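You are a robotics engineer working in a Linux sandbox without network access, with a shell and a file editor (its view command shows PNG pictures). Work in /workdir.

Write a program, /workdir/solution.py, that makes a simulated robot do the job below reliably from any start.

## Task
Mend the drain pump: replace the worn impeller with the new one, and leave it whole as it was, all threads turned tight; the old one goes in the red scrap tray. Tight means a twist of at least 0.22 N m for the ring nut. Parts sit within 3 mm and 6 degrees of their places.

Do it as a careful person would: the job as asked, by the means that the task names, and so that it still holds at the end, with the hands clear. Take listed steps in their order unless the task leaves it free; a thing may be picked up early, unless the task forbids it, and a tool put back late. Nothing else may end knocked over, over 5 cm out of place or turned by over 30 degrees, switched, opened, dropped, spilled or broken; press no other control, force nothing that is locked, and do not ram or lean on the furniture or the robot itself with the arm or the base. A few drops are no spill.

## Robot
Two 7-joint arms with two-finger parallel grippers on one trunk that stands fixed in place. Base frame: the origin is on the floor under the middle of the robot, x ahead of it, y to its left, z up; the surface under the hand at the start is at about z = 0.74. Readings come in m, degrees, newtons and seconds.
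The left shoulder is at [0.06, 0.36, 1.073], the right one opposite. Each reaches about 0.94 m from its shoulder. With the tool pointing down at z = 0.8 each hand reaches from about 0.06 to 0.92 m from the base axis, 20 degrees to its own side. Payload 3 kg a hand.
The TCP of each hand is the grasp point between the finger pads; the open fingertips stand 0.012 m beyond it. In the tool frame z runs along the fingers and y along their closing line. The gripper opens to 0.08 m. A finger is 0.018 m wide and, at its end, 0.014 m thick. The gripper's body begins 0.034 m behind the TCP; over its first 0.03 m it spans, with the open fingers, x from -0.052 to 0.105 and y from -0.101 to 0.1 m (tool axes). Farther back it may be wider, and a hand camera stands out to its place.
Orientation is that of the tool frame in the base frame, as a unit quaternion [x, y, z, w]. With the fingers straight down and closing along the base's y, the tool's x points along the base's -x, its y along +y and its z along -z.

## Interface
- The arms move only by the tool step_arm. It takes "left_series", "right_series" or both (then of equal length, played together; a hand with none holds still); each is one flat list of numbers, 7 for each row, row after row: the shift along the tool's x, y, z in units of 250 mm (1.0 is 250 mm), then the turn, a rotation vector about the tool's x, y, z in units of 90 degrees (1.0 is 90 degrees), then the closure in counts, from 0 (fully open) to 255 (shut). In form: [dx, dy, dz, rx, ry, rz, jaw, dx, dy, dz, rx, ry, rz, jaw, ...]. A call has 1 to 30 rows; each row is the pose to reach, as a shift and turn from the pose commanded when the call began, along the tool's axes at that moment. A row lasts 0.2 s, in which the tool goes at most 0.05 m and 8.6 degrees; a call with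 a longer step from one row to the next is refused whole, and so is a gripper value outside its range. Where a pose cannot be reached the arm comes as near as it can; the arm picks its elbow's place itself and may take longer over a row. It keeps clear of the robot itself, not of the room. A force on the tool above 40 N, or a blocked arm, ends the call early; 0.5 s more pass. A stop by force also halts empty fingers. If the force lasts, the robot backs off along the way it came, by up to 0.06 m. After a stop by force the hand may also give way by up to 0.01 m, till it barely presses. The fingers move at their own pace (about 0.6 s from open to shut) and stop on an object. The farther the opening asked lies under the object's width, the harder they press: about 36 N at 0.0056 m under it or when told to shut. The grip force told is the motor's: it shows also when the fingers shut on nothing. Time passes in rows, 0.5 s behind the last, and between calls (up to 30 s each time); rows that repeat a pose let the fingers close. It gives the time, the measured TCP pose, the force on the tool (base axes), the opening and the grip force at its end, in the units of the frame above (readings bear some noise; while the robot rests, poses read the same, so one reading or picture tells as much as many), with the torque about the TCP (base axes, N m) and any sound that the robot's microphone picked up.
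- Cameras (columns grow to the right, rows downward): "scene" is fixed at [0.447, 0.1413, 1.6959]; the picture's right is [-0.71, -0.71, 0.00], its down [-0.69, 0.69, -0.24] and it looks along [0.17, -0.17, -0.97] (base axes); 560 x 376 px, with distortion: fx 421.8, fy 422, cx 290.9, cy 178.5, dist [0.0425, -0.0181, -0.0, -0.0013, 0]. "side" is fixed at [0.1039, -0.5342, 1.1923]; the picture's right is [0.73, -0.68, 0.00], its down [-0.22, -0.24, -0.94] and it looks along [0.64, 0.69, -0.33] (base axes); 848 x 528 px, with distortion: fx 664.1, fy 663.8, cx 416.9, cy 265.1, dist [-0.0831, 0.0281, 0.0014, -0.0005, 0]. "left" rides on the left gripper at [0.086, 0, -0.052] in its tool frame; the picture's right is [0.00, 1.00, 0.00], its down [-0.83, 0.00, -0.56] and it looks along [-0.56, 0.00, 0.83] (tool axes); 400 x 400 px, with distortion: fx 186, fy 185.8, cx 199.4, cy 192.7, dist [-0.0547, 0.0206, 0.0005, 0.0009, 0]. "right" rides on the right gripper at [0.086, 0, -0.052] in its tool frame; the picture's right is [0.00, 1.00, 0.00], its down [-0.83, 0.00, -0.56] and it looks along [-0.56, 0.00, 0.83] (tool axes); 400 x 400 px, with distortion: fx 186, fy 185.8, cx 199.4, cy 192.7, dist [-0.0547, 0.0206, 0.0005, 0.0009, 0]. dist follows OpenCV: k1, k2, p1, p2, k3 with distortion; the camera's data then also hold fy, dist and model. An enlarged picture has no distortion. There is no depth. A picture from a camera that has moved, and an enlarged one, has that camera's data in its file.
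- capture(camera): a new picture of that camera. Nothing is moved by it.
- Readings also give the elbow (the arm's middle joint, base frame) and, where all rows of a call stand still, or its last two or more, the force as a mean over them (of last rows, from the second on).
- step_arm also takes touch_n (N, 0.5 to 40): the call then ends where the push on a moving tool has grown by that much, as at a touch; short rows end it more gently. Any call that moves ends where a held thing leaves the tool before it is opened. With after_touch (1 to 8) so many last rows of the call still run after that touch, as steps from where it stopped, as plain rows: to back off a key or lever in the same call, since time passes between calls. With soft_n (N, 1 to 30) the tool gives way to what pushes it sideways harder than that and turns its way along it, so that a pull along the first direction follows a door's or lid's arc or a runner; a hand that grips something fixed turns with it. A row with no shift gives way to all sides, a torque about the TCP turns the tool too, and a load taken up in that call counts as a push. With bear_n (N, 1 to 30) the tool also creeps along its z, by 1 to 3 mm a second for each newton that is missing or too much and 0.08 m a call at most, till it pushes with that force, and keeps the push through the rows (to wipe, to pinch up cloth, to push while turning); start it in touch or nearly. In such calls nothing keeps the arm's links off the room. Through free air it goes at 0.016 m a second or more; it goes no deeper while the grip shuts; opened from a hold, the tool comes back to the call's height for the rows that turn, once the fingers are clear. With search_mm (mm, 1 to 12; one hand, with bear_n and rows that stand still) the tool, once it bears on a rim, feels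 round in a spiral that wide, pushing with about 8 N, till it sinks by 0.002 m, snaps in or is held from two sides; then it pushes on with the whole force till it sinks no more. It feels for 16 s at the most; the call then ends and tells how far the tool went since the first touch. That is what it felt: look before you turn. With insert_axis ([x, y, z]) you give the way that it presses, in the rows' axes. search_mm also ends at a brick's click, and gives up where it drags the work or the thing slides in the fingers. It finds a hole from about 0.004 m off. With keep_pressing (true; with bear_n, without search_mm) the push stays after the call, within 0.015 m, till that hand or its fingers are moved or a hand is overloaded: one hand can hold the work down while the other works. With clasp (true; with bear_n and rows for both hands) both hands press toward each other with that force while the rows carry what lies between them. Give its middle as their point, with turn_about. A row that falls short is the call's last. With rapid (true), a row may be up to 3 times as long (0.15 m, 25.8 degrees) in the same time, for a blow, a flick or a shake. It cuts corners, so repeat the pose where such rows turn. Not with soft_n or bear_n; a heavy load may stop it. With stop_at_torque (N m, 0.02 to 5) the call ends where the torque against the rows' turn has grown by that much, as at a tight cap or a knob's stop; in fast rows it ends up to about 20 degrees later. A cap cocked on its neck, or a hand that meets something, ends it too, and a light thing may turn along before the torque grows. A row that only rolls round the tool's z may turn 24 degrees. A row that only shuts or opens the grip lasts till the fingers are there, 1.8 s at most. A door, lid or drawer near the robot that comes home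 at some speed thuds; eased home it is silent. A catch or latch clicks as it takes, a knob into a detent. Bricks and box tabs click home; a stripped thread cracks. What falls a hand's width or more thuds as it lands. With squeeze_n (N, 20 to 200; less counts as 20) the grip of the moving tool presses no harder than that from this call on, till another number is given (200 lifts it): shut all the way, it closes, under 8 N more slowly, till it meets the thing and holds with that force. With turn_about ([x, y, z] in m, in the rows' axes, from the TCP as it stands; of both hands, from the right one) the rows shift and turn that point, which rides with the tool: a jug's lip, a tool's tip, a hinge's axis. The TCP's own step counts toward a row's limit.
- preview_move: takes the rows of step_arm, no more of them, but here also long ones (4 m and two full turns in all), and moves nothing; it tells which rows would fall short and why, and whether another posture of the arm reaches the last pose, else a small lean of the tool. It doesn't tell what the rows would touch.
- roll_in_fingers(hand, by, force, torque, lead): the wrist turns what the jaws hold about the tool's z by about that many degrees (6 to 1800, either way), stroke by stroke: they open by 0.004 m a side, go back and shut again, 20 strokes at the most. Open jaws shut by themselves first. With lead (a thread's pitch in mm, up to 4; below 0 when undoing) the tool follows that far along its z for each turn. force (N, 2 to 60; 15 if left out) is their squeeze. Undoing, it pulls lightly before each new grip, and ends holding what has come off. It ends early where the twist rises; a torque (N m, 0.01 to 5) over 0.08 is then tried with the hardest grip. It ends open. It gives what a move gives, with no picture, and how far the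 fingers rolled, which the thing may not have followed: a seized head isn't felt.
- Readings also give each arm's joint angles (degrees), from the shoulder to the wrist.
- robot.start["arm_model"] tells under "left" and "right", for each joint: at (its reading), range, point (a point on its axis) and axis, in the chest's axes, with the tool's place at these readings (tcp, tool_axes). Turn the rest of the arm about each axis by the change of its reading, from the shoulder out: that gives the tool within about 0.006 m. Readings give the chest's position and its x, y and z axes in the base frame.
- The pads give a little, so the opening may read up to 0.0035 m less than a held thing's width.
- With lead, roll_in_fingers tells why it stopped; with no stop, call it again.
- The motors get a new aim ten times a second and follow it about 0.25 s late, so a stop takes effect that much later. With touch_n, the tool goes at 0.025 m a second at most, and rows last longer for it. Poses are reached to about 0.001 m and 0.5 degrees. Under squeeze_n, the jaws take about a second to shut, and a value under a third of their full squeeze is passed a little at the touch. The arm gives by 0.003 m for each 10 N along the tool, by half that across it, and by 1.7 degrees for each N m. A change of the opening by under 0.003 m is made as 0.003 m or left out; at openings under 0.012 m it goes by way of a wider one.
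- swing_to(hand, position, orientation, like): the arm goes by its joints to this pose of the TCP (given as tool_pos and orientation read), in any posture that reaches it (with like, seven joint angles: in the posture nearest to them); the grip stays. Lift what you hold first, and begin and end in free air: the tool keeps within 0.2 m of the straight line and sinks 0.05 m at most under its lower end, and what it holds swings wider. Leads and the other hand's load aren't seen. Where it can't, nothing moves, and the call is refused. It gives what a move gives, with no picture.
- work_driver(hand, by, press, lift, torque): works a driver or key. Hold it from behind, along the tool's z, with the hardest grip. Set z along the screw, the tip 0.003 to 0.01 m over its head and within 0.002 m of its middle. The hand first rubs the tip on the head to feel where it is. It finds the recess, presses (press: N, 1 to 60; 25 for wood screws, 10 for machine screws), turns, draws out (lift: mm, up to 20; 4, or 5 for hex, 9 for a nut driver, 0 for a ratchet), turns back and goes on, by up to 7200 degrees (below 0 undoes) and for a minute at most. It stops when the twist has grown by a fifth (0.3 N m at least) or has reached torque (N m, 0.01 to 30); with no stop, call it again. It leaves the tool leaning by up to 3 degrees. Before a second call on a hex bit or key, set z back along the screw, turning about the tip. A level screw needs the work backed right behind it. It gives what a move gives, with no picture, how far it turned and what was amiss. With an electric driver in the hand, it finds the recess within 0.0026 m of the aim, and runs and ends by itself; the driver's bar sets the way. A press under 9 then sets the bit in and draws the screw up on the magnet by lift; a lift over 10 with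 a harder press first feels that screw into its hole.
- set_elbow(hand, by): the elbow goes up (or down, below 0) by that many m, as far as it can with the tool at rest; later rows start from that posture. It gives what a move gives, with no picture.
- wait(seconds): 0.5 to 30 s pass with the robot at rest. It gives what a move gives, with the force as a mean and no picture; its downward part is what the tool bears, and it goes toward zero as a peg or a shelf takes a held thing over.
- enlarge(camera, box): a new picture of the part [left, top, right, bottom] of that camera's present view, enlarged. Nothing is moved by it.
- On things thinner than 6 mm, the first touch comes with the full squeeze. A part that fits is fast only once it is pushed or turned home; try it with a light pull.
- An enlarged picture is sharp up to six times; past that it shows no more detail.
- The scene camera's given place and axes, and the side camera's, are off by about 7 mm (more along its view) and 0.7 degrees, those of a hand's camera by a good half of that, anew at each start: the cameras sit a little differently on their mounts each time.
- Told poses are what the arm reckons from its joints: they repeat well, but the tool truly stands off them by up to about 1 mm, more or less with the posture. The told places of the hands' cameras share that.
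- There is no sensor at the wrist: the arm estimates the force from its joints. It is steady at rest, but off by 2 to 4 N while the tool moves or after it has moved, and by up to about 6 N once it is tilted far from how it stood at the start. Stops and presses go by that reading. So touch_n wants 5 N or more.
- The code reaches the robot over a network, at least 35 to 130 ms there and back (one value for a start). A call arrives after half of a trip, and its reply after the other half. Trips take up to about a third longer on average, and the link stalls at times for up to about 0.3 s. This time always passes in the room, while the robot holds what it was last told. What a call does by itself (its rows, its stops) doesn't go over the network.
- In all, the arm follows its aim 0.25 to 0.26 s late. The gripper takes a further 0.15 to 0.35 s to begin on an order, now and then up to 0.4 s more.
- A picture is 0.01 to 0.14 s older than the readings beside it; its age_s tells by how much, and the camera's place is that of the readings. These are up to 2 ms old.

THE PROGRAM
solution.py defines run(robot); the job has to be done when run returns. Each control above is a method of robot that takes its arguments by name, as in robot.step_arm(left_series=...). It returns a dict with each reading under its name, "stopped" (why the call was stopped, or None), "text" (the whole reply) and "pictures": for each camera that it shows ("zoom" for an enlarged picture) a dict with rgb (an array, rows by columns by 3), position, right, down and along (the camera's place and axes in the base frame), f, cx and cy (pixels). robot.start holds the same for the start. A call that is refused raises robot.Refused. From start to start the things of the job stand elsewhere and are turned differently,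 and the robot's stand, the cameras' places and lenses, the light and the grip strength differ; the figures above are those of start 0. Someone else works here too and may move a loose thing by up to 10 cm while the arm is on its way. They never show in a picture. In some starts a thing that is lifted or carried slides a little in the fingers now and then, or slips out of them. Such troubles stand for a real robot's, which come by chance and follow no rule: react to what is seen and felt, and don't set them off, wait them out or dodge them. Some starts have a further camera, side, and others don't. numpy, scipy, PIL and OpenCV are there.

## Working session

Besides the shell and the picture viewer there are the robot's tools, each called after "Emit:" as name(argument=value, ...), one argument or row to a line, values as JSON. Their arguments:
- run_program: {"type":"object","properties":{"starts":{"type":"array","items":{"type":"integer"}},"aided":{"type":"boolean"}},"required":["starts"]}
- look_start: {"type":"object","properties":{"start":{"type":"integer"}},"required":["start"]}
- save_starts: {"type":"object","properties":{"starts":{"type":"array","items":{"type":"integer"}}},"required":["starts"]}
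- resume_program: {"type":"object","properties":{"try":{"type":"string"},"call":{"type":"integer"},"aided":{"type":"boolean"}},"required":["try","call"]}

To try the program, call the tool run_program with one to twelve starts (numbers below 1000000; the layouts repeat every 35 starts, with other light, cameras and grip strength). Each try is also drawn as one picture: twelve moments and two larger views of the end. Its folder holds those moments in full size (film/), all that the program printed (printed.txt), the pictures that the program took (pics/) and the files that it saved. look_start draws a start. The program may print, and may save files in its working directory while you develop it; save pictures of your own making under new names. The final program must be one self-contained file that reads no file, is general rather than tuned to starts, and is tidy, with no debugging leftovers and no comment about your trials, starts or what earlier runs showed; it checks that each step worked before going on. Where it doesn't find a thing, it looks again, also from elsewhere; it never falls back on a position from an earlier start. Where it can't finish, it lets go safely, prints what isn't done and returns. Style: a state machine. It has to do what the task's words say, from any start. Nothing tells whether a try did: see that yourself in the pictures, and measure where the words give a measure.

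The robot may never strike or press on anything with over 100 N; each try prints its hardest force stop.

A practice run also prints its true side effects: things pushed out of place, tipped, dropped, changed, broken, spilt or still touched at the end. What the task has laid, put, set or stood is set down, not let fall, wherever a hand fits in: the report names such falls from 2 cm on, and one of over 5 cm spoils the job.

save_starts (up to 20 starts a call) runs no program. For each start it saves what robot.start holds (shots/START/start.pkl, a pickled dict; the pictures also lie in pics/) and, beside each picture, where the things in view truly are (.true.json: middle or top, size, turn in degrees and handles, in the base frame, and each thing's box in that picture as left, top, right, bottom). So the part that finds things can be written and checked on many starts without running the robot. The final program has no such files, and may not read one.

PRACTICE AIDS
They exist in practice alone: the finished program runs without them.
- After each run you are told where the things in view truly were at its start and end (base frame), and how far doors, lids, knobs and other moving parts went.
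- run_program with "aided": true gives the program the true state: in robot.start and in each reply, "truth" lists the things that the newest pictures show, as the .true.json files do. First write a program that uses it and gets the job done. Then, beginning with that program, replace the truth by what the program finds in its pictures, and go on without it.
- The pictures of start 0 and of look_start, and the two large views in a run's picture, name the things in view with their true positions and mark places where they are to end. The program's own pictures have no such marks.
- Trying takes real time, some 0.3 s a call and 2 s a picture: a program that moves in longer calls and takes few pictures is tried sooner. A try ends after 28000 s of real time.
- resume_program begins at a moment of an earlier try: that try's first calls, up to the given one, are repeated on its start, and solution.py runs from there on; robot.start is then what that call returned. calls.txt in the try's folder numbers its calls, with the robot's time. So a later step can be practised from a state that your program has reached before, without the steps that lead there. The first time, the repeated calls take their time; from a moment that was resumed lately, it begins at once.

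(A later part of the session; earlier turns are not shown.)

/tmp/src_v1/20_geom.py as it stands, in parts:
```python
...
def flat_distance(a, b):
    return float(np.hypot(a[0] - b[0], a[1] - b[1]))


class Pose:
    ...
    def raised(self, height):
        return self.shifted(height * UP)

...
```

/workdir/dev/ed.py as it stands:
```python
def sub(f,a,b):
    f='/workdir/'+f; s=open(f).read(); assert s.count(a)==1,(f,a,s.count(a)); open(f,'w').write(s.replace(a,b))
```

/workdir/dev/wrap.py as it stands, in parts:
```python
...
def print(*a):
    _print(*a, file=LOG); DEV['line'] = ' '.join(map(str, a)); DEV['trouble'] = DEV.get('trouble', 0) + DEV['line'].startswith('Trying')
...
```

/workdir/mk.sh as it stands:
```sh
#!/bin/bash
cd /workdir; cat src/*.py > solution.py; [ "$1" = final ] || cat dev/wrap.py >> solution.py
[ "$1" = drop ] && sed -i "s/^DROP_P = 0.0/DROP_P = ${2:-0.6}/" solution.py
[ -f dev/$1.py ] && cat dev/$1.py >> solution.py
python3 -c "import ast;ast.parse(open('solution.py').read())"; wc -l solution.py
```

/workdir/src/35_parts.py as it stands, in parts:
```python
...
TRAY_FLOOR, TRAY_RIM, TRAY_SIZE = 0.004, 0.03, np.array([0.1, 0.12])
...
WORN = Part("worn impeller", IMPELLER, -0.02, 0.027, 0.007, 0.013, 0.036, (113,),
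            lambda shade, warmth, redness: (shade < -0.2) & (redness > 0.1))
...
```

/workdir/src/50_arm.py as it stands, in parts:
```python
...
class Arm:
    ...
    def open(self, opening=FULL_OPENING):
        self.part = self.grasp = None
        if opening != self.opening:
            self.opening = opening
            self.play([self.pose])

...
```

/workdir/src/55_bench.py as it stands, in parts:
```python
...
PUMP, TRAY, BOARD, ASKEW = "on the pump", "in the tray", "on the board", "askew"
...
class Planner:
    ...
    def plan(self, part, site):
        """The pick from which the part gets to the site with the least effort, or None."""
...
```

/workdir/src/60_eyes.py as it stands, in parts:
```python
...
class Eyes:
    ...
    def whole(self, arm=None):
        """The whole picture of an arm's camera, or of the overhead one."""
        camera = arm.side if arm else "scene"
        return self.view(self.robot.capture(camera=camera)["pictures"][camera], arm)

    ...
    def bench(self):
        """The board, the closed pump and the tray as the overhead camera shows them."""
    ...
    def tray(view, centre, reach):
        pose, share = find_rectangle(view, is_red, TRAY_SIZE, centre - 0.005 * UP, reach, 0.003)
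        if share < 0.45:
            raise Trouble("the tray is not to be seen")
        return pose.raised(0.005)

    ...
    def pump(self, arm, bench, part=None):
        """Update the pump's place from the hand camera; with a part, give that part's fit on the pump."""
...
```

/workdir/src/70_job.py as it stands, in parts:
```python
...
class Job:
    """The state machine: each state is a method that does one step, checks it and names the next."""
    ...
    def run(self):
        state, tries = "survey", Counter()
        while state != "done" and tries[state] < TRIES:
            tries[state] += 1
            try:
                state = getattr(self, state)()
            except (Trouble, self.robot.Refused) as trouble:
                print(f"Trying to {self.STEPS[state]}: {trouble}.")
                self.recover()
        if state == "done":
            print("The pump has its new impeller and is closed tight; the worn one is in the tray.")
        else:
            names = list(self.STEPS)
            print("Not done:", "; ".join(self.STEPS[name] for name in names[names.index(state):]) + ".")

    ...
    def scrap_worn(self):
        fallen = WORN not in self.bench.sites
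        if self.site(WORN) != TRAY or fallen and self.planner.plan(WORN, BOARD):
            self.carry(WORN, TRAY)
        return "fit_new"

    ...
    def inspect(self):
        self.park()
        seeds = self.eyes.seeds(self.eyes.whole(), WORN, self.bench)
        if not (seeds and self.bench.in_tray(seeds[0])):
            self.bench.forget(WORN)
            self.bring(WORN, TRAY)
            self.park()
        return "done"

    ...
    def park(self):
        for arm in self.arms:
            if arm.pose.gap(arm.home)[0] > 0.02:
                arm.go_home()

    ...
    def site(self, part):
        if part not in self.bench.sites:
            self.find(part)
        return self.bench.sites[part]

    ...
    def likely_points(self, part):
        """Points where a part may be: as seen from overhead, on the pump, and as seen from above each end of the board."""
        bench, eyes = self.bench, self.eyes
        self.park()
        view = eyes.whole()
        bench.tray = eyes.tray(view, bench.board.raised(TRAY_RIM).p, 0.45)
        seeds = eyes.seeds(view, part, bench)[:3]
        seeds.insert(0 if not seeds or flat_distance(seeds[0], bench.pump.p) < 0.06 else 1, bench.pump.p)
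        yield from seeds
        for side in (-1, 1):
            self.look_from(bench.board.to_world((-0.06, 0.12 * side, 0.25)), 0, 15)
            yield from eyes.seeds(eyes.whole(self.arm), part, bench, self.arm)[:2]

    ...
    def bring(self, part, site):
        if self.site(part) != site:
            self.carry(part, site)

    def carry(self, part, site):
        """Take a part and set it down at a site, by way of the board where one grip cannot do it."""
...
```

```bash
cd /workdir && cat src/60_eyes.py dev/wrap.py dev/l.sh dev/ed.py
```

```text
# ---------------------------------------------------------------- looking

SEEN, CLEAR = 0.35, 0.46  # the matches at which a part counts as seen, and as seen beyond doubt
ON_LEVEL = (3 * MM, 3 * MM, 0.5 * MM, 0, 0, 6)
LYING = (3 * MM, 3 * MM, 0.7 * MM, 3, 3, 6)
ANYHOW = (4 * MM, 4 * MM, 4 * MM, 8, 8, 8)


def attitudes(part, tilts, step):
    """The part's axes at these tilts, leaning every way in steps of so many degrees."""
    found = []
    for tilt in tilts:
        ways = max(1, int(360 * np.sin(np.radians(tilt)) / step))
        spins = range(0, 90, 10 if ways == 1 else 45) if part.shape is IMPELLER else [0]
        found += [turn([0, 0, yaw]) @ turn([0, tilt, 0]) @ turn([0, 0, spin])
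                  for yaw in np.arange(ways) * 360 / ways for spin in spins]
    return found


class Eyes:
    """Takes pictures and finds things in them."""

    def __init__(self, robot):
        self.robot = robot
        self.scene_mount = None
        self.first = None  # the overhead view before the work began
        self.wood = {}     # the board's tones in each camera

    def whole(self, arm=None):
        """The whole picture of an arm's camera, or of the overhead one."""
        camera = arm.side if arm else "scene"
        return self.view(self.robot.capture(camera=camera)["pictures"][camera], arm)

    def zoom(self, point, half, arm=None):
        """An enlarged picture of the room round a point."""
        camera = arm.side if arm else "scene"
        wide = self.view(self.robot.start["pictures"][camera], arm)
        if arm:
            wide.camera = arm.pose @ arm.camera_place @ (arm.mount or Pose((0, 0, 0)))
        size = np.array(wide.rgb.shape[1::-1])
        span = size * min(2 * half * wide.scale(point) / size[1], 1)
        corner = np.clip(wide.project(point) - span / 2, 0, size - span)
        box = [int(value) for value in (*corner, *(corner + span))]
        return self.view(self.robot.enlarge(camera=camera, box=box)["pictures"]["zoom"], arm)

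    def view(self, picture, arm):
        view = View(picture, arm.mount if arm else self.scene_mount)
        if arm:
            view.blockers = [(Fingers(arm.width), arm.pose)]
            view.blockers += [(arm.part.shape, arm.pose @ arm.grasp)] if arm.part else []
        return view

    def learn_wood(self, views, arm=None):
        self.wood[arm] = np.median(np.concatenate([view.tones[is_wood(view.tones)] for view in views]), 0)

    def looks_like(self, part, tones, arm):
        return part.looks(*np.moveaxis(tones - self.wood[arm], -1, 0))

    # The bench

    def bench(self):
        """The board, the closed pump and the tray as the overhead camera shows them."""
        self.scene_mount = None
        self.first = self.whole()
        centre = np.array([0.65, 0, TABLE_Z + BOARD_THICKNESS])
        board, share = find_rectangle(self.first, is_wood, BOARD_SIZE, centre, 0.55, 0.005)
        if share < 0.25:
            raise Trouble("the board is not to be seen")
        bench = Bench(board, board.raised(PUMP_HEIGHT), self.tray(self.first, board.raised(TRAY_RIM).p, 0.45))
        view = self.zoom(bench.pump.p, 0.08)
        self.learn_wood([view])
        fit = best_fit(view, bench.stack(), [bench.pump], 0.05, ON_LEVEL[:2] + (0,) * 4)
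        if fit.match < 0.2:
            raise Trouble("the pump is not to be seen on the board")
        outlet, coil = (level_map(view, fit.pose.to_world((0, y, -0.02)), 0.005, MM)[1] for y in (0.042, -0.042))
        flipped = outlet[..., 1].mean() < coil[..., 1].mean()
        return Bench(board, fit.pose @ upright((0, 0, 0), 180 * flipped), bench.tray)

    def align_overhead(self, offset):
        """Make the overhead camera agree with the hand camera, which sees things at this offset."""
        self.scene_mount = Pose(self.first.told.R.T @ offset)
        self.first.camera = self.first.told @ self.scene_mount

    @staticmethod
    def tray(view, centre, reach):
        pose, share = find_rectangle(view, is_red, TRAY_SIZE, centre - 0.005 * UP, reach, 0.003)
        if share < 0.45:
            raise Trouble("the tray is not to be seen")
        return pose.raised(0.005)

    # Loose parts

    def seeds(self, view, part, bench, arm=None):
        """Points at which a whole view has a patch of the part's colour, or has changed; the likeliest first."""
        cell = 0.0025
        points, tones, seen = level_map(view, bench.board.raised(0.012).p, 0.45, cell)
        like = self.looks_like(part, tones, arm)
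        fixed = np.min([beside for beside, _ in bench.fixtures(points)], 0) < 0.003
        votes = like * np.where(bench.on_board(points) & ~fixed & ~bench.in_tray(points), 1.0, 0.2)
        if not arm:
            change = tones - self.first.sample(self.first.tones, self.first.project(points))
            votes += (np.abs(change - np.median(change[seen], 0)).max(-1) > 0.15) & (like | ~is_wood(tones))
        for other, pose in bench.places.items():
            if other != part:
                seen &= bench.beyond(points, Pose(pose.to_world(other.shape.middle)), 0, 0) > other.shape.size + 0.005
        inner, outer = (ndimage.gaussian_filter(votes * seen, k * part.shape.radius / cell) for k in (0.6, 1.5))
        blob = inner - outer
        peaks = (blob == ndimage.maximum_filter(blob, 21)) & (blob > 0.06)
        peaks &= (bench.beyond(points, bench.board, *BOARD_SIZE / 2) < 0.15) & (bench.board.to_local(points)[..., 0] < 0.16)
        return list(points[peaks][np.argsort(-blob[peaks])])

    def closeup(self, arm, part, bench, point):
        view = self.zoom(point, part.shape.size + 0.025, arm)
        view.blockers.append((bench.stack(without=part), bench.pump))
        return view

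    def locate(self, arm, views, part, bench, point, hints=()):
        """The pose of a loose part near a point, or None.  It takes two views to find one that lies askew."""
        shape, ground = part.shape, at_height(point, bench.level(point))

        def resting(tilts):
            return [shape.resting(axes, ground) for axes in attitudes(part, tilts, 12)]

        def anyhow(view):
            heights = np.arange(ground[2] + 0.012, bench.top_near(point, shape.size + 0.02, part) + 0.035, 0.014)
            middles = [view.on_level(view.project(point), z) for z in heights]
            return [Pose(middle - axes @ shape.middle, axes) for middle in middles
                    for axes in attitudes(part, range(0, 181, 15), 18)]

        def rounds():
            for view in views if hints else ():
                yield fits(view, shape, hints, 0.01, ANYHOW), ANYHOW
            for view in views:
                yield [fit for tilt in (0, *part.lying) if tilt % 180 == 0
                       for fit in fits(view, shape, resting([tilt]), 0.025, ON_LEVEL, count=2)], ON_LEVEL
                yield fits(view, shape, resting(part.lying[:1]), 0.025, LYING), LYING
            for view in views if len(views) > 1 else ():
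                yield fits(view, shape, anyhow(view), 0.025, ANYHOW, count=12, start=3 * MM), ANYHOW

        pose, to_beat = None, SEEN
        for found, freedom in rounds():
            if len(views) > 1:
                found = [refine(views, shape, fit.pose, freedom) for fit in found if fit.match > 0.25]
            found = [fit for fit in found if fit.match > to_beat and bench.admits(part, fit.pose)
                     and self.colour_share(arm, views, part, fit.pose) > 0.2]
            if found:
                pose, match, _ = max(found, key=lambda fit: fit.match)
                if match > CLEAR:
                    break
                to_beat = match + 0.04
        return pose

    def colour_share(self, arm, views, part, pose):
        points = pose.to_world(part.shape.core)
        like = [self.looks_like(part, view.sample(view.tones, view.project(points)[None])[0], arm)[view.sees(points)]
                for view in views]
        return np.concatenate([*like, [False]]).mean()

    # Parts in the fingers and on the pump

    def held(self, arm):
        """The held part's pose in the tool's axes, wherever it has slid."""
        shape, guess = arm.part.shape, arm.pose @ arm.grasp
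        view = self.zoom(guess.to_world(shape.middle), shape.size + 0.012, arm)
        view.blockers = view.blockers[:1]
        fit = refine([view], shape, guess, (0.5 * MM, 0.5 * MM, 0.3 * MM, 1, 0.25, 5), arm.pose)
        slid = [guess.turned(pitch * arm.pose.R[:, 1], arm.pose.p).raised(-slide)
                for pitch in range(-24, 25, 6) for slide in np.arange(-0.003, 0.013, 0.003)]
        other = best_fit(view, shape, slid, 0.006, (2 * MM, 0.5 * MM, 2 * MM, 1, 3, 5), arm.pose.R)
        fit = other if other.match > fit.match + 0.05 else fit
        if fit.match < 0.2:
            raise Trouble(f"the {arm.part.name} is not to be made out in the fingers")
        return arm.pose.inverse() @ fit.pose

    def pump_view(self, arm, bench):
        return self.zoom(bench.pump.to_world(Stack.middle), Stack.size + 0.006, arm)

    def pump(self, arm, bench, part=None):
        """Update the pump's place from the hand camera; with a part, give that part's fit on the pump."""
        view = self.pump_view(arm, bench)
        stack, blockers = bench.stack(without=part), view.blockers
        view.blockers = blockers + ([(part.shape, bench.places[part])] if part else [])
        fit = refine([view], stack, bench.pump, (1.5 * MM, 1.5 * MM, 0, 0, 0, 0))
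        if fit.match < 0.25:
            raise Trouble("the pump is not where it was")
        bench.pump = fit.pose
        if not part:
            return None
        view.blockers = blockers + [(stack, bench.pump)]
        guesses = [Pose(bench.pump.raised(part.seat + rise).p, bench.places[part].R) for rise in np.arange(0, 0.015, 0.002)]
        freedom = (0.15 * MM, 0.15 * MM, 2 * MM, 0.7, 0.7, 4)
        fits = [refine([view], part.shape, guess, freedom, start=1 * MM) for guess in guesses]
        return max(fits, key=lambda fit: fit.match)

    def pump_lifted(self, arm, bench, height):
        """Whether the pump has come up so high with the held nut."""
        view, stack = self.pump_view(arm, bench), bench.stack(without=NUT)
        low, high = (refine([view], stack, bench.pump.raised(z), (0.7 * MM, 0.7 * MM, 0, 0, 0, 0)) for z in (0, height))
        return high.match > low.match


# ======== dev hooks
import pickle, time, traceback
np.set_printoptions(precision=1, suppress=True, linewidth=200)
DEV = dict(n=0, T={}, t=0.0, last=None, calls=0)
class Spy:
    def __init__(s, robot): s._r = robot; s.start = robot.start; s.Refused = robot.Refused; s.up(robot.start)
    def up(s, r):
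        for t in r.get('truth') or []: DEV['T'][t['name']] = t
        if 't' in r: DEV['t'] = r['t']
        return r
    def __getattr__(s, name):
        def call(**k):
            DEV['calls'] += 1
            if name == 'step_arm' and DEV.get('drop') is not None:
                key = [a for a in k if 'series' in a][0]; rows = np.array(k[key]).reshape(-1, 7)
                if rows[0, 6] < 250: DEV['drop'] = None
                elif DEV['drop'] >= len(rows): DEV['drop'] -= len(rows)
                else:
                    n = DEV['drop']; DEV['drop'] = None; rows = rows[:n + 3]; rows[n:, 6] = max(0, 255 * (1 - (DEV['last'][key[:-7] + '_grip_width'] + 0.012) / 0.08))
                    r = s._r.step_arm(**{key: rows.ravel().tolist()}); s._r.wait(seconds=1)
                    r = s.up(s._r.step_arm(**{key: [0, 0, 0, 0, 0, 0, 255]})); r['stopped'] = 'dropped'
                    log('DROP at', np.array(r[key[:-7] + '_tool_pos']) * 1e3); return r
            r = s.up(getattr(s._r, name)(**k))
            if name == 'step_arm':
                DEV['last'] = r
                extra = [l for l in r['text'].split('chest axes')[1].split('\n')[1:] if l and 'allow' not in l and 'stopped in' not in l and 'stops so far' not in l]
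                if r['stopped'] or extra: log('   stop', {a: b for a, b in k.items() if 'series' not in a and a != 'insert_axis'}, (r['stopped'] or '')[:110], [e[:160] for e in extra])
            return r
        return call
def log(*a): print('%3d %5.1f' % (DEV['calls'], DEV['t']), *a)
TN = {'cover': 'pump cover'}
def err(part, pose):
    t = DEV['T'].get(TN.get(part.name, part.name))
    if not t: return ''
    return 'err %s yaw %.0f/%.0f tilt %.1f/%s' % ((pose.to_world(part.shape.middle) - t['centre']) * 1e3, pose.yaw, t['yaw'], pose.tilt, t['tilt'])
def hook(cls, name, after):
    f = getattr(cls, name)
    def g(*a, **k):
        r = f(*a, **k); after(r, *a, **k); return r
    setattr(cls, name, g)
def keep(view, tag, extra=None):
    DEV['n'] += 1
    pickle.dump(dict(pic=view.pic, cam=(view.camera.p, view.camera.R), arm=view.arm, T=dict(DEV['T']), extra=extra), open('z%03d_%s.pkl' % (DEV['n'], tag), 'wb'))
_view = Eyes.view
def view_(self, picture, arm):
    v = _view(self, picture, arm); v.pic = picture; DEV['view'] = v
    v.arm = arm and dict(p=arm.pose.p, R=arm.pose.R, width=arm.width, part=arm.part and arm.part.name, grasp=arm.grasp and (arm.grasp.p, arm.grasp.R))
    return v
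Eyes.view = view_
_refine = refine
def refine(*a, **k):
    f = _refine(*a, **k); DEV.setdefault('m', []).append(f.match); return f
def ms(): DEV.pop('b', 0); m = DEV.pop('m', []); return 'm ' + ' '.join('%.2f' % x for x in m[-9:][:4])
def bs(b): return dict(pump=(b.pump.p, b.pump.R), board=(b.board.p, b.board.R), tray=(b.tray.p, b.tray.R), places={p.name: (q.p, q.R) for p, q in b.places.items()}, sites={p.name: q for p, q in b.sites.items()})
hook(Eyes, 'locate', lambda r, s, arm, views, part, b, point, hints=(): ([keep(v, ('loose_' if len(views) == 1 else 'find%d_' % i) + part.name[:3], dict(bs(b), point=point, wood=s.wood[arm], hints=[(h.p, h.R) for h in hints])) for i, v in enumerate(views)], log('loose' if len(views) == 1 else 'find', DEV['n'], part.name, 'at', point * 1e3, r and err(part, r), r and ' '.join('%.2f' % match_of(v, part.shape, r) for v in views), DEV.pop('m', 0) and '')))
hook(Eyes, 'seeds', lambda r, s, view, part, b, arm=None: (keep(view, 'seeds_' + part.name[:3], bs(b)), DEV.pop('b', 0), log('seeds', DEV['n'], [(p[:2] * 1e3).round().tolist() for p in r[:5]], 'true', {k: v for k, v in DEV['T'].get(TN.get(part.name, part.name), {}).items() if k in ('centre', 'tilt')})))
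hook(Eyes, 'pump_lifted', lambda r, *a: log('lifted', r, ms()))
hook(Job, 'press_home', lambda r, s, tool: log('home at %.1f' % ((s.arm.pose.p[2] - tool.p[2]) * 1e3)))
hook(Eyes, 'held', lambda r, s, arm: (keep(DEV['view'], 'held_' + arm.part.name[:3]), log('held', DEV['n'], arm.part.name, 'change', (r.p - arm.grasp.p) * 1e3, turn_vector(r.R @ arm.grasp.R.T), err(arm.part, arm.pose @ r), ms())))
hook(Eyes, 'pump', lambda r, s, arm, b, part=None: (keep(DEV['view'], 'pump_' + (part.name[:3] if part else ''), bs(b)), log('pump', DEV['n'], b.pump.p * 1e3, part and (part.name + ' rise %.1f ' % ((r.pose.p[2] - b.pump.p[2] - part.seat) * 1e3) + err(part, r.pose)) or '', ms())))
hook(Job, 'calibrate', lambda r, s: log('calib', s.arm.side, r.p * 1e3, s.arm.mount.p * 1e3, turn_vector(s.arm.mount.R), '%.2f' % DEV.pop('m')[-1]))
hook(Job, 'twist_felt', lambda r, s: log('twist felt %.2f' % r, 'at twist %.0f' % s.arm.twist(s.arm.pose), DEV['T'].get('ring nut', {}).get('yaw')))
hook(Arm, 'grip', lambda r, s, part, *a: log('grip', s.side, part.name, 'w %.1f F %.0f' % (s.width * 1e3, DEV['last'][s.side + '_finger_force']), s.pose.p * 1e3, 'twist %.0f tilt %.0f' % (s.twist(s.pose), 180 - s.pose.tilt)) if part != NUT or not DEV.get('g') else None)
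hook(Arm, 'grip', lambda r, s, part, *a: DEV.__setitem__('g', part == NUT))
hook(Arm, 'feel_to', lambda r, s, *a: log('feel left %.1f' % (r * 1e3), 'F', DEV['last'][s.side + '_wrist_force']))
for _s in Job.STEPS: hook(Job, _s, lambda r, s, _s=_s: log('==', _s, '->', r))
hook(Eyes, 'tray', lambda r, *a: log('tray', (r.p - DEV['T'].get('red scrap tray', {'centre': r.p})['centre'])[:2] * 1e3, '%.0f' % r.yaw)); Eyes.tray = staticmethod(Eyes.tray)
hook(Eyes, 'bench', lambda r, s: log('bench', r.board.p * 1e3, r.board.yaw, r.pump.yaw))
DROP_P = 0.0
RND = np.random.RandomState()
_lift = Job.lift
def lift_(self):
    key = (self.arm.part.name, DEV.get('state'))
    if key not in DEV.setdefault('dropped', set()) and RND.rand() < DROP_P: DEV['drop'] = RND.randint(1, 17)
    DEV['dropped'].add(key); _lift(self)
Job.lift = lift_
for _s in Job.STEPS: hook(Job, _s, lambda r, s: DEV.__setitem__('state', r))
_print = print
LOG = open('log.txt', 'w', buffering=1)
def print(*a):
    _print(*a, file=LOG); DEV['line'] = ' '.join(map(str, a)); DEV['trouble'] = DEV.get('trouble', 0) + DEV['line'].startswith('Trying')
def run(robot):
    try:
        Job(Spy(robot)).run()
    except Exception:
        print(traceback.format_exc()[-900:])
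    _print(DEV['trouble'], 'troubles;', DEV['line'][:60] if 'Error' not in DEV['line'] else DEV['line'][-400:])
#!/bin/bash
# compact log: drops, troubles, finds
for d in "$@"; do echo "# $d"; sed -n '/== find_new/,$p' $d/log.txt | grep -E "DROP|Trying|Clearing|find [0-9]|loose.*None|Not done|Error|nut does|twist felt" | grep -v "has left the fingers" | sed -e "s/'centre': //; s/'tilt'://; s/\.0\([],]\)/\1/g; s/  */ /g; s/yaw [^ ]* //" | cut -c1-150; done
def sub(f,a,b):
    f='/workdir/'+f; s=open(f).read(); assert s.count(a)==1,(f,a,s.count(a)); open(f,'w').write(s.replace(a,b))
```

```bash
cd /workdir && cat > /tmp/e.py <<'EOF'
exec(open('/workdir/dev/ed.py').read())
J='src/70_job.py'
sub(J,'''        fallen = WORN not in self.bench.sites
        if self.site(WORN) != TRAY or fallen and self.planner.plan(WORN, BOARD):
            self.carry(WORN, TRAY)
''','''        self.bring(WORN, TRAY)
''')
sub(J,'''        bench, eyes = self.bench, self.eyes
        self.park()
        view = eyes.whole()
        bench.tray = eyes.tray(view, bench.board.raised(TRAY_RIM).p, 0.45)
        seeds = eyes.seeds(view, part, bench)[:3]
        seeds.insert(0 if not seeds or flat_distance(seeds[0], bench.pump.p) < 0.06 else 1, bench.pump.p)
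        yield from seeds
''','''        bench, eyes, tried = self.bench, self.eyes, []
        for _ in range(4):
            self.park()
            view = eyes.whole()
            bench.tray = eyes.tray(view, bench.board.raised(TRAY_RIM).p, 0.45)
            seeds = eyes.seeds(view, part, bench)[:3]
            seeds.insert(0 if not seeds or flat_distance(seeds[0], bench.pump.p) < 0.06 else 1, bench.pump.p)
            untried = [seed for seed in seeds if all(flat_distance(seed, old) > 0.01 for old in tried)]
            tried += untried[:1]
            yield from untried[:1]
''')
sub(J,'''            except (Trouble, self.robot.Refused) as trouble:
                print(f"Trying to''','''            except Exception as trouble:  # whatever went wrong, the hands have to come clear
                print(f"Trying to''')
sub(J,'''            except (Trouble, self.robot.Refused) as trouble:
                print(f"Clearing''','''            except Exception as trouble:
                print(f"Clearing''')
EOF
python3 /tmp/e.py && cat >> dev/wrap.py <<'EOF'
_recover = Job.recover
def recover_(self):
    import sys
    e = sys.exc_info()[1]
    if e is not None and not isinstance(e, Trouble): print('Error', traceback.format_exc()[-900:])
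    _recover(self)
Job.recover = recover_
EOF
./mk.sh; cat dev/mont.py | head -30; ls runs | tail -8
```

```text
1558 solution.py
import sys
from PIL import Image
out,cols,w=sys.argv[1],int(sys.argv[2]),int(sys.argv[3]); fs=sys.argv[4:]
ims=[Image.open(f).convert('RGB') for f in fs]
ims=[i.resize((w,int(i.height*w/i.width)),Image.LANCZOS) for i in ims]
h=max(i.height for i in ims)
W=Image.new('RGB',(w*cols,h*((len(ims)+cols-1)//cols)))
for k,i in enumerate(ims): W.paste(i,(w*(k%cols),h*(k//cols)))
W.save(out)
016_start2
016_start4
016_start5
016_start7
017_start10
017_start11
017_start12
017_start8
```

Emit:
run_program(
  starts=[37,39,40,42,48,49],
)

```text
start 37: the program ran to its end; ended at 488 s after 278 calls; force stops 0; side effects: none; picture: runs/018_start37/film.png
truly, at the start (base frame, m): new impeller middle [0.731, -0.314, 0.77], turned -34.0 degrees; pump cover middle [0.755, -0.1, 0.834], turned -90.0 degrees; ring nut middle [0.755, -0.1, 0.819], turned -90.0 degrees; worn impeller middle [0.755, -0.1, 0.816], turned -90.0 degrees; pump scrap top [0.775, 0.115, 0.758], turned -90.0 degrees; red scrap tray middle [0.775, 0.115, 0.769], turned -90.0 degrees; drain pump body middle [0.755, -0.093, 0.787], turned -90.0 degrees; drain pump board middle [0.755, -0.1, 0.751], turned -90.0 degrees
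truly, at the end (base frame, m): new impeller middle [0.755, -0.1, 0.816], turned -1.0 degrees; pump cover middle [0.756, -0.1, 0.834], turned -96.0 degrees; ring nut middle [0.755, -0.1, 0.819], turned 177.0 degrees; worn impeller middle [0.777, 0.116, 0.774], turned -74.0 degrees; pump scrap top [0.775, 0.115, 0.758], turned -90.0 degrees
truly, parts that move: orange gun brake knob turns from 0 (shut) to 180 (open) degrees: 0 at the start, 0 to 0 on the way, 0 at the end; orange gun hub turns from 0 (shut) to 360 (open) degrees: -0 at the start, -0 to -0 on the way, -0 at the end; orange gun tape guide turns from 0 (shut) to 38 (open) degrees: -0.2 at the start, -0.2 to -0.2 on the way, -0.2 at the end; orange gun roller turns from 0 (shut) to 360 (open) degrees: -0 at the start, -0 to -0 on the way, -0 at the end; orange gun wiper turns from -20 (shut) to 50 (open) degrees: 0 at the start, 0 to 0 on the way, 0 at the end; first clear tape length turns from 0 (shut) to 140 (open) degrees: -0 at the start, -0 to -0 on the way, -0 at the end; second clear tape length turns from 0 (shut) to 140 (open) degrees: 0 at the start, 0 to 0 on the way, 0 at the end
0 troubles; The pump has its new impeller and is closed tight; the worn

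start 39: the program ran to its end; ended at 523 s after 293 calls; force stops 0; side effects: none; picture: runs/018_start39/film.png
truly, at the start (base frame, m): new impeller middle [0.736, -0.274, 0.77], turned 16.0 degrees; pump cover middle [0.755, -0.1, 0.834], turned -90.0 degrees; ring nut middle [0.755, -0.1, 0.819], turned -90.0 degrees; worn impeller middle [0.755, -0.1, 0.816], turned -90.0 degrees; pump scrap top [0.775, 0.115, 0.758], turned -90.0 degrees; drain pump body middle [0.755, -0.093, 0.787], turned -90.0 degrees; red scrap tray middle [0.775, 0.115, 0.769], turned -90.0 degrees; drain pump board middle [0.755, -0.1, 0.751], turned -90.0 degrees
truly, at the end (base frame, m): new impeller middle [0.755, -0.1, 0.816], turned -1.0 degrees; pump cover middle [0.755, -0.1, 0.834], turned -96.0 degrees; ring nut middle [0.755, -0.1, 0.819], turned 140.0 degrees; worn impeller middle [0.756, 0.117, 0.774], turned 76.0 degrees; pump scrap top [0.775, 0.115, 0.758], turned -90.0 degrees
truly, parts that move: first clear tape length turns from 0 (shut) to 140 (open) degrees: -0 at the start, -0 to -0 on the way, -0 at the end; orange gun tape guide turns from 0 (shut) to 38 (open) degrees: -0.2 at the start, -0.2 to -0.2 on the way, -0.2 at the end; orange gun hub turns from 0 (shut) to 360 (open) degrees: -0 at the start, -0 to -0 on the way, -0 at the end; orange gun roller turns from 0 (shut) to 360 (open) degrees: -0 at the start, -0 to -0 on the way, -0 at the end; second clear tape length turns from 0 (shut) to 140 (open) degrees: 0 at the start, 0 to 0 on the way, 0 at the end; third clear tape length turns from 0 (shut) to 140 (open) degrees: 0 at the start, 0 to 0 on the way, 0 at the end
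0 troubles; The pump has its new impeller and is closed tight; the worn

start 40: the program ran to its end; ended at 182 s after 122 calls; force stops 0; side effects: none; picture: runs/018_start40/film.png
truly, at the start (base frame, m): new impeller middle [0.75, -0.195, 0.77], turned -125.0 degrees; pump cover middle [0.705, -0.05, 0.834], turned -90.0 degrees; ring nut middle [0.705, -0.05, 0.819], turned -90.0 degrees; worn impeller middle [0.705, -0.05, 0.816], turned -90.0 degrees; pump scrap top [0.725, 0.165, 0.758], turned -90.0 degrees; red scrap tray middle [0.725, 0.165, 0.769], turned -90.0 degrees; drain pump body middle [0.705, -0.043, 0.787], turned -90.0 degrees; drain pump board middle [0.705, -0.05, 0.751], turned -90.0 degrees
truly, at the end (base frame, m): new impeller middle [0.75, -0.195, 0.77], turned -125.0 degrees; pump cover middle [0.705, -0.05, 0.834], turned -90.0 degrees; ring nut middle [0.705, -0.05, 0.819], turned -90.0 degrees; worn impeller middle [0.705, -0.05, 0.816], turned -90.0 degrees; pump scrap top [0.725, 0.165, 0.758], turned -90.0 degrees
truly, parts that move: orange gun tape guide turns from 0 (shut) to 38 (open) degrees: -0.2 at the start, -0.2 to -0.2 on the way, -0.2 at the end; first clear tape length turns from 0 (shut) to 140 (open) degrees: -0 at the start, -0 to -0 on the way, -0 at the end; second clear tape length turns from 0 (shut) to 140 (open) degrees: 0 at the start, 0 to 0 on the way, 0 at the end; third clear tape length turns from 0 (shut) to 140 (open) degrees: 0 at the start, 0 to 0 on the way, 0 at the end
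6 troubles; Not done: find the pump and the tray; find the new impeller;

start 42: the program ran to its end; ended at 527 s after 300 calls; force stops 0; side effects: none; picture: runs/018_start42/film.png
truly, at the start (base frame, m): new impeller middle [0.823, -0.217, 0.77], turned -129.0 degrees; pump cover middle [0.805, -0.1, 0.834], turned -90.0 degrees; ring nut middle [0.805, -0.1, 0.819], turned -90.0 degrees; worn impeller middle [0.805, -0.1, 0.816], turned -90.0 degrees; pump scrap top [0.825, 0.115, 0.758], turned -90.0 degrees; drain pump body middle [0.805, -0.093, 0.787], turned -90.0 degrees; red scrap tray middle [0.825, 0.115, 0.769], turned -90.0 degrees; drain pump board middle [0.805, -0.1, 0.751], turned -90.0 degrees
truly, at the end (base frame, m): new impeller middle [0.805, -0.1, 0.816], turned -90.0 degrees; pump cover middle [0.806, -0.1, 0.834], turned -104.0 degrees; ring nut middle [0.805, -0.1, 0.819], turned 161.0 degrees; worn impeller middle [0.81, 0.115, 0.774], turned -163.0 degrees; pump scrap top [0.825, 0.115, 0.758], turned -90.0 degrees
truly, parts that move: first clear tape length turns from 0 (shut) to 140 (open) degrees: -0 at the start, -0 to -0 on the way, -0 at the end; orange gun tape guide turns from 0 (shut) to 38 (open) degrees: -0.2 at the start, -0.2 to -0.2 on the way, -0.2 at the end; orange gun brake knob turns from 0 (shut) to 180 (open) degrees: 0 at the start, 0 to 0 on the way, 0 at the end; orange gun roller turns from 0 (shut) to 360 (open) degrees: -0 at the start, -0 to -0 on the way, -0 at the end; orange gun hub turns from 0 (shut) to 360 (open) degrees: -0 at the start, -0 to -0 on the way, -0 at the end; clear tape end turns from 0 (shut) to 140 (open) degrees: 0 at the start, 0 to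 0 on the way, 0 at the end; second clear tape length turns from 0 (shut) to 140 (open) degrees: 0 at the start, 0 to 0 on the way, 0 at the end
0 troubles; The pump has its new impeller and is closed tight; the worn

start 48: the program ran to its end; ended at 517 s after 295 calls; force stops 0; side effects: none; picture: runs/018_start48/film.png
truly, at the start (base frame, m): new impeller middle [0.72, -0.194, 0.77], turned -32.0 degrees; pump cover middle [0.705, -0.1, 0.834], turned -90.0 degrees; ring nut middle [0.705, -0.1, 0.819], turned -90.0 degrees; worn impeller middle [0.705, -0.1, 0.816], turned -90.0 degrees; pump scrap top [0.725, 0.115, 0.758], turned -90.0 degrees; red scrap tray middle [0.725, 0.115, 0.769], turned -90.0 degrees; drain pump body middle [0.705, -0.093, 0.787], turned -90.0 degrees; drain pump board middle [0.705, -0.1, 0.751], turned -90.0 degrees; clear tape roll middle [1.002, 0.336, 0.776], turned -80.0 degrees; first clear tape length middle [1.022, 0.282, 0.776], turned to -0.0 degrees (shut 0.0, open 140.0)
truly, at the end (base frame, m): new impeller middle [0.704, -0.101, 0.816], turned -1.0 degrees; pump cover middle [0.705, -0.1, 0.834], turned -103.0 degrees; ring nut middle [0.705, -0.1, 0.819], turned 143.0 degrees; worn impeller middle [0.731, 0.118, 0.774], turned -92.0 degrees; pump scrap top [0.725, 0.115, 0.758], turned -90.0 degrees
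truly, parts that move: first clear tape length turns from 0 (shut) to 140 (open) degrees: -0 at the start, -0 to -0 on the way, -0 at the end; orange gun tape guide turns from 0 (shut) to 38 (open) degrees: -0.2 at the start, -0.2 to -0.2 on the way, -0.2 at the end
1 troubles; The pump has its new impeller and is closed tight; the worn

start 49: the program ran to its end; ended at 496 s after 285 calls; force stops 0; side effects: none; picture: runs/018_start49/film.png
truly, at the start (base frame, m): new impeller middle [0.69, -0.154, 0.77], turned -21.0 degrees; pump cover middle [0.655, 0.0, 0.834], turned -90.0 degrees; ring nut middle [0.655, 0.0, 0.819], turned -90.0 degrees; worn impeller middle [0.655, 0.0, 0.816], turned -90.0 degrees; pump scrap top [0.675, 0.215, 0.758], turned -90.0 degrees; red scrap tray middle [0.675, 0.215, 0.769], turned -90.0 degrees; drain pump body middle [0.655, 0.007, 0.787], turned -90.0 degrees; drain pump board middle [0.655, 0.0, 0.751], turned -90.0 degrees; first clear tape length middle [0.886, 0.394, 0.776], turned to -0.0 degrees (shut 0.0, open 140.0); second clear tape length middle [0.906, 0.4, 0.776], turned to 0.0 degrees (shut 0.0, open 140.0); clear tape roll middle [0.879, 0.451, 0.776], turned -94.0 degrees; orange gun brake knob middle [0.863, -0.498, 0.823], turned to 0.0 degrees (shut 0.0, open 180.0)
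truly, at the end (base frame, m): new impeller middle [0.655, 0.0, 0.816], turned -1.0 degrees; pump cover middle [0.655, 0.0, 0.834], turned -119.0 degrees; ring nut middle [0.655, 0.0, 0.819], turned 178.0 degrees; worn impeller middle [0.682, 0.217, 0.774], turned -138.0 degrees; pump scrap top [0.675, 0.215, 0.758], turned -90.0 degrees
truly, parts that move: first clear tape length turns from 0 (shut) to 140 (open) degrees: -0 at the start, -0 to -0 on the way, -0 at the end; second clear tape length turns from 0 (shut) to 140 (open) degrees: 0 at the start, 0 to 0 on the way, 0 at the end; orange gun brake knob turns from 0 (shut) to 180 (open) degrees: 0 at the start, 0 to 0 on the way, 0 at the end; orange gun tape guide turns from 0 (shut) to 38 (open) degrees: -0.2 at the start, -0.2 to -0.2 on the way, -0.2 at the end; orange gun hub turns from 0 (shut) to 360 (open) degrees: -0 at the start, -0 to -0 on the way, -0 at the end; orange gun roller turns from 0 (shut) to 360 (open) degrees: -0 at the start, -0 to -0 on the way, -0 at the end
0 troubles; The pump has its new impeller and is closed tight; the worn
```

```bash
cd /workdir && cat runs/018_start40/log.txt | cut -c1-200; dev/l.sh runs/018_start48; ls runs/018_start40 runs/018_start40/pics | head -60
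```

```text
  4   5.2 tray [0. 0.] 0
  5   5.2 bench [879.6 -20.2 754. ] -82.5 97.5
Trying to find the pump and the tray: the right hand's views of the pump do not agree.
 24  35.0 tray [0. 0.] 0
 25  35.0 bench [879.6 -20.2 754. ] -82.5 97.5
Trying to find the pump and the tray: the right hand's views of the pump do not agree.
 44  64.4 tray [0. 0.] 0
 45  64.4 bench [879.6 -20.2 754. ] -82.5 97.5
Trying to find the pump and the tray: the right hand's views of the pump do not agree.
 64  93.9 tray [0. 0.] 0
 65  93.9 bench [879.6 -20.2 754. ] -82.5 97.5
Trying to find the pump and the tray: the right hand's views of the pump do not agree.
 83 123.1 tray [0. 0.] 0
 84 123.1 bench [879.6 -20.2 754. ] -82.5 97.5
Trying to find the pump and the tray: the right hand's views of the pump do not agree.
103 152.7 tray [0. 0.] 0
104 152.7 bench [874.6 -20.9 754. ] -82.5 97.5
Trying to find the pump and the tray: the right hand's views of the pump do not agree.
Not done: find the pump and the tray; find the new impeller; take off the ring nut; take off the cover; put the worn impeller in the tray; fit the new impeller; put the cover back; put the ring nut ba
# runs/018_start48
137 248.5 find 13 cover at [613.4 7.8 765.1] 0.47 0.69 
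280 495.3 twist felt 0.65 at twist 2 None
289 507.8 twist felt 0.38 at twist 69 None
runs/018_start40:
calls.txt
film
film.png
log.txt
pics
printed.txt
solution.py

runs/018_start40/pics:
000_left.json
000_left.png
000_right.json
000_right.png
000_scene.json
000_scene.png
000_side.json
000_side.png
005_scene.json
005_scene.png
006_zoom.json
006_zoom.png
010_zoom.json
010_zoom.png
013_zoom.json
013_zoom.png
017_zoom.json
017_zoom.png
020_zoom.json
020_zoom.png
024_zoom.json
024_zoom.png
029_scene.json
029_scene.png
030_zoom.json
030_zoom.png
034_zoom.json
034_zoom.png
037_zoom.json
037_zoom.png
041_zoom.json
041_zoom.png
044_zoom.json
044_zoom.png
048_zoom.json
048_zoom.png
053_scene.json
053_scene.png
054_zoom.json
054_zoom.png
058_zoom.json
058_zoom.png
061_zoom.json
061_zoom.png
065_zoom.json
065_zoom.png
068_zoom.json
068_zoom.png
072_zoom.json
072_zoom.png
```

```bash
cd /workdir && cat dev/t.py dev/u.py dev/c5.py
```

```text
import glob,pickle,sys,time
exec(''.join(open(f).read() for f in sorted(glob.glob('/workdir/src/[1-4]*.py'))))
np.set_printoptions(precision=4,suppress=True,linewidth=170)
def load(f,mount=None,hand='right'):
    p,r,T=pickle.load(open(f,'rb')); v=View(p,mount); v.T=T; v.r=r
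    v.tool=Pose(r[hand+'_tool_pos'],Rotation.from_quat(r[hand+'_orientation']).as_matrix())
    if p['rgb'].shape[0]==400: v.blockers=[(Fingers(r[hand+'_grip_width']),v.tool)]
    return v
def draw(v,bodies,k=2,gamma=0.6):
    im=cv2.resize((255*(v.rgb/255.)**gamma).astype(np.uint8),None,fx=k,fy=k,interpolation=cv2.INTER_CUBIC)
    for s,p in bodies:
        for u in visible_edges(v,s,p).pixels: cv2.circle(im,tuple(np.round(((u+.5)*k-.5)*16).astype(int)),14,(255,40,0),-1,cv2.LINE_AA,4)
    return im
def sheet(ims,cols,f='/workdir/v/a.png',w=None):
    if w: ims=[cv2.resize(i,(w,int(i.shape[0]*w/i.shape[1])),interpolation=cv2.INTER_AREA) for i in ims]
    h=max(i.shape[0] for i in ims); w=max(i.shape[1] for i in ims)
    W=np.zeros((h*((len(ims)+cols-1)//cols),w*cols,3),np.uint8)
    for k,i in enumerate(ims): W[h*(k//cols):h*(k//cols)+i.shape[0],w*(k%cols):w*(k%cols)+i.shape[1]]=i
    cv2.imwrite(f,W[...,::-1])
def tomo(items,rs,zs):
    "items: (view,pose); edge score of circles about the axis"
    H=np.zeros((len(zs),len(rs)))
    for v,pose in items:
        a=np.linspace(0,2*np.pi,90,endpoint=False)
        c=np.stack([np.cos(a),np.sin(a),0*a],1); t=np.stack([-np.sin(a),np.cos(a),0*a],1)
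        for i,z in enumerate(zs):
            P=pose.to_world(rs[:,None,None]*MM*c+z*MM*UP); px=v.project(P); d=unit(v.project(P+1e-4*t@pose.R.T)-px); n=d[...,::-1]*[1,-1]
            g=[[v.sample(q,px+k*n) for q in v.gradient] for k in (-1,0,1)]
            s=[v.strength(*q,n) for q in g]
            H[i]+=(s[1][0]*(s[1][1]>=s[0][1])*(s[1][1]>=s[2][1])*v.shows(px)).mean(1)
    return H/len(items)
def peaks(H,rs,zs,n=14):
    Hs=ndimage.gaussian_filter(H,1); m=(Hs==ndimage.maximum_filter(Hs,7))
    L=sorted([(Hs[i,j],rs[j],zs[i]) for i,j in zip(*np.nonzero(m))],reverse=True)[:n]
    print('  '.join('(%.1f,%.1f):%.2f'%(r,z,h) for h,r,z in L))
def heat(H,k=4): 
    return cv2.applyColorMap(cv2.resize((255*H/H.max()).astype(np.uint8)[::-1],None,fx=k,fy=k),cv2.COLORMAP_INFERNO)[...,::-1]
def calib(vs,P,shape):
    est=[]
    for v in vs:
        g=search(v,shape,[Pose(P)],0.012,1)[0]; f=refine([v],shape,g,[.003,.003,.003,0,0,0]); est.append(f.pose.p)
    # linear start: P_i = P - Rcam_i t
    A=np.concatenate([np.hstack([np.eye(3),-v.told.R]) for v in vs]+[np.hstack([np.zeros((3,3)),np.eye(3)*.1])]); b=np.concatenate(est+[np.zeros(3)])
    s=np.linalg.lstsq(A,b,rcond=None)[0]
    return refine(vs,shape,Pose(s[:3]),[.003,.003,.003,0,0,0],mount=Pose(s[3:]),mount_freedom=[.003]*3+[.5]*3)
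def z(f):
    d=pickle.load(open(f,'rb')); v=View(d['pic']); v.camera=Pose(*d['cam']); v.T=d['T']; v.x=d['extra']; v.a=d['arm']; v.f_=f
    if v.a:
        v.tool=Pose(v.a['p'],v.a['R']); v.blockers=[(Fingers(v.a['width']),v.tool)]
    return v
def wire(im,v,P,lo,hi,k,col=(255,255,0)):
    c=np.array(list(itertools.product(*np.array([lo,hi]).T)))*MM+P; px=(v.project(c)+.5)*k-.5
    for bit in(1,2,4):
        for i in range(8):
            if not i&bit: cv2.line(im,tuple(px[i].round().astype(int)),tuple(px[i|bit].round().astype(int)),col,1,cv2.LINE_AA)
import glob,pickle,sys,time
exec(open('/workdir/dev/t.py').read().replace('[1-4]*.py','*.py'))
PARTS={'rin':(NUT,'ring nut'),'cov':(COVER,'pump cover'),'wor':(WORN,'worn impeller'),'new':(NEW,'new impeller')}
BYNAME={p.name:p for p,_ in PARTS.values()}
def bench_of(v):
    x=v.x; b=Bench(Pose(*x['board']),Pose(*x['pump']),Pose(*x['tray']))
    b.places={BYNAME[k]:Pose(*q) for k,q in x['places'].items()}; b.sites={BYNAME[k]:q for k,q in x['sites'].items()}
    return b
def part_of(f): return PARTS[f[-7:-4]]
exec(open('/workdir/dev/u.py').read())
import json,re
from PIL import Image
S0=pickle.load(open('/workdir/shots/0/start.pkl','rb'))
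class R: start=S0
PLACE=Arm(R,'right').camera_place
def pic(f):
    d=json.load(open(f[:-3]+'json')); d=d.get('camera_data',d); d['rgb']=np.array(Image.open(f).convert('RGB')); return d
def calviews(run):
    vs=[]
    for f in sorted(glob.glob(run+'/pics/*_zoom.png'))[1:6]:
        v=View(pic(f)); v.tool=v.told@PLACE.inverse(); v.blockers=[(Fingers(.08),v.tool)]; vs.append(v)
    return vs
def truth(run):
    v=z(sorted(glob.glob(run+'/z*_pump_rin.pkl'))[0]); return np.array(v.T['ring nut']['centre']),v
if __name__=='__main__':
  for run in sorted(glob.glob('runs/01[67]*')):
    vs=calviews(run); T,v6=truth(run); b=Bench(Pose(T),Pose(at_height(T,.82)),Pose(T))
    f=calibrate(vs,b.stack(),Pose(at_height(T,.82)+[.004,-.003,0]))
    print(run[5:],((f.pose.p-at_height(T,.82))*1e3).round(1),(f.mount.p*1e3).round(1),turn_vector(f.mount.R).round(2),round(f.match,2),end=' ')
    for v in vs: 
        g=refine([v],b.stack(),f.pose,(.002,.002,0,0,0,0)); print(((g.pose.p-f.pose.p)[:2]*1e3).round(1),end='')
    print()
```

```bash
cd /workdir && python3 dev/mont.py v/a.png 2 700 runs/018_start40/pics/005_scene.png runs/018_start40/pics/006_zoom.png runs/018_start37/pics/005_scene.png runs/018_start39/pics/005_scene.png; ls shots | tr '\n' ' '; ls dev
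```

```text
0 1 10 11 12 13 14 15 16 17 18 19 2 20 21 22 23 24 25 26 27 28 29 3 30 31 32 33 34 4 5 6 7 8 9 c1.py
c2.py
c3.py
c4.py
c5.py
e1.py
e2.py
e3.py
e4.py
e5.py
e6.py
e7.py
e8.py
ed.py
f1.py
f2.py
l.sh
mont.py
mounts.pkl
r1.py
r2.py
t.py
u.py
wrap.py
xlib.pyTraceback (most recent call last):
  File "/workdir/dev/mont.py", line 4, in <module>
    ims=[Image.open(f).convert('RGB') for f in fs]
         ~~~~~~~~~~^^^
    fp = builtins.open(filename, "rb")
FileNotFoundError: [Errno 2] No such file or directory: 'runs/018_start37/pics/005_scene.png'
```

View /workdir/v/a.png

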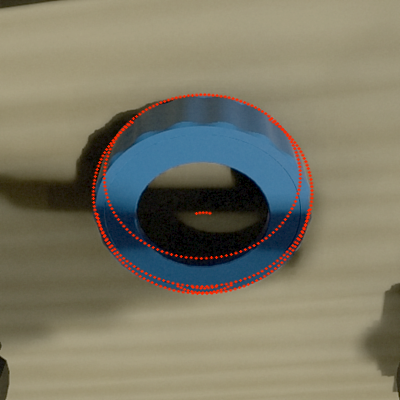

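```bash
cd /workdir && python3 dev/mont.py v/a.png 2 700 runs/018_start40/pics/005_scene.png runs/018_start40/pics/006_zoom.png $(ls runs/018_start37/pics/00*_scene.png | tail -1) runs/018_start40/pics/000_right.png
```

```text
(no output)
```

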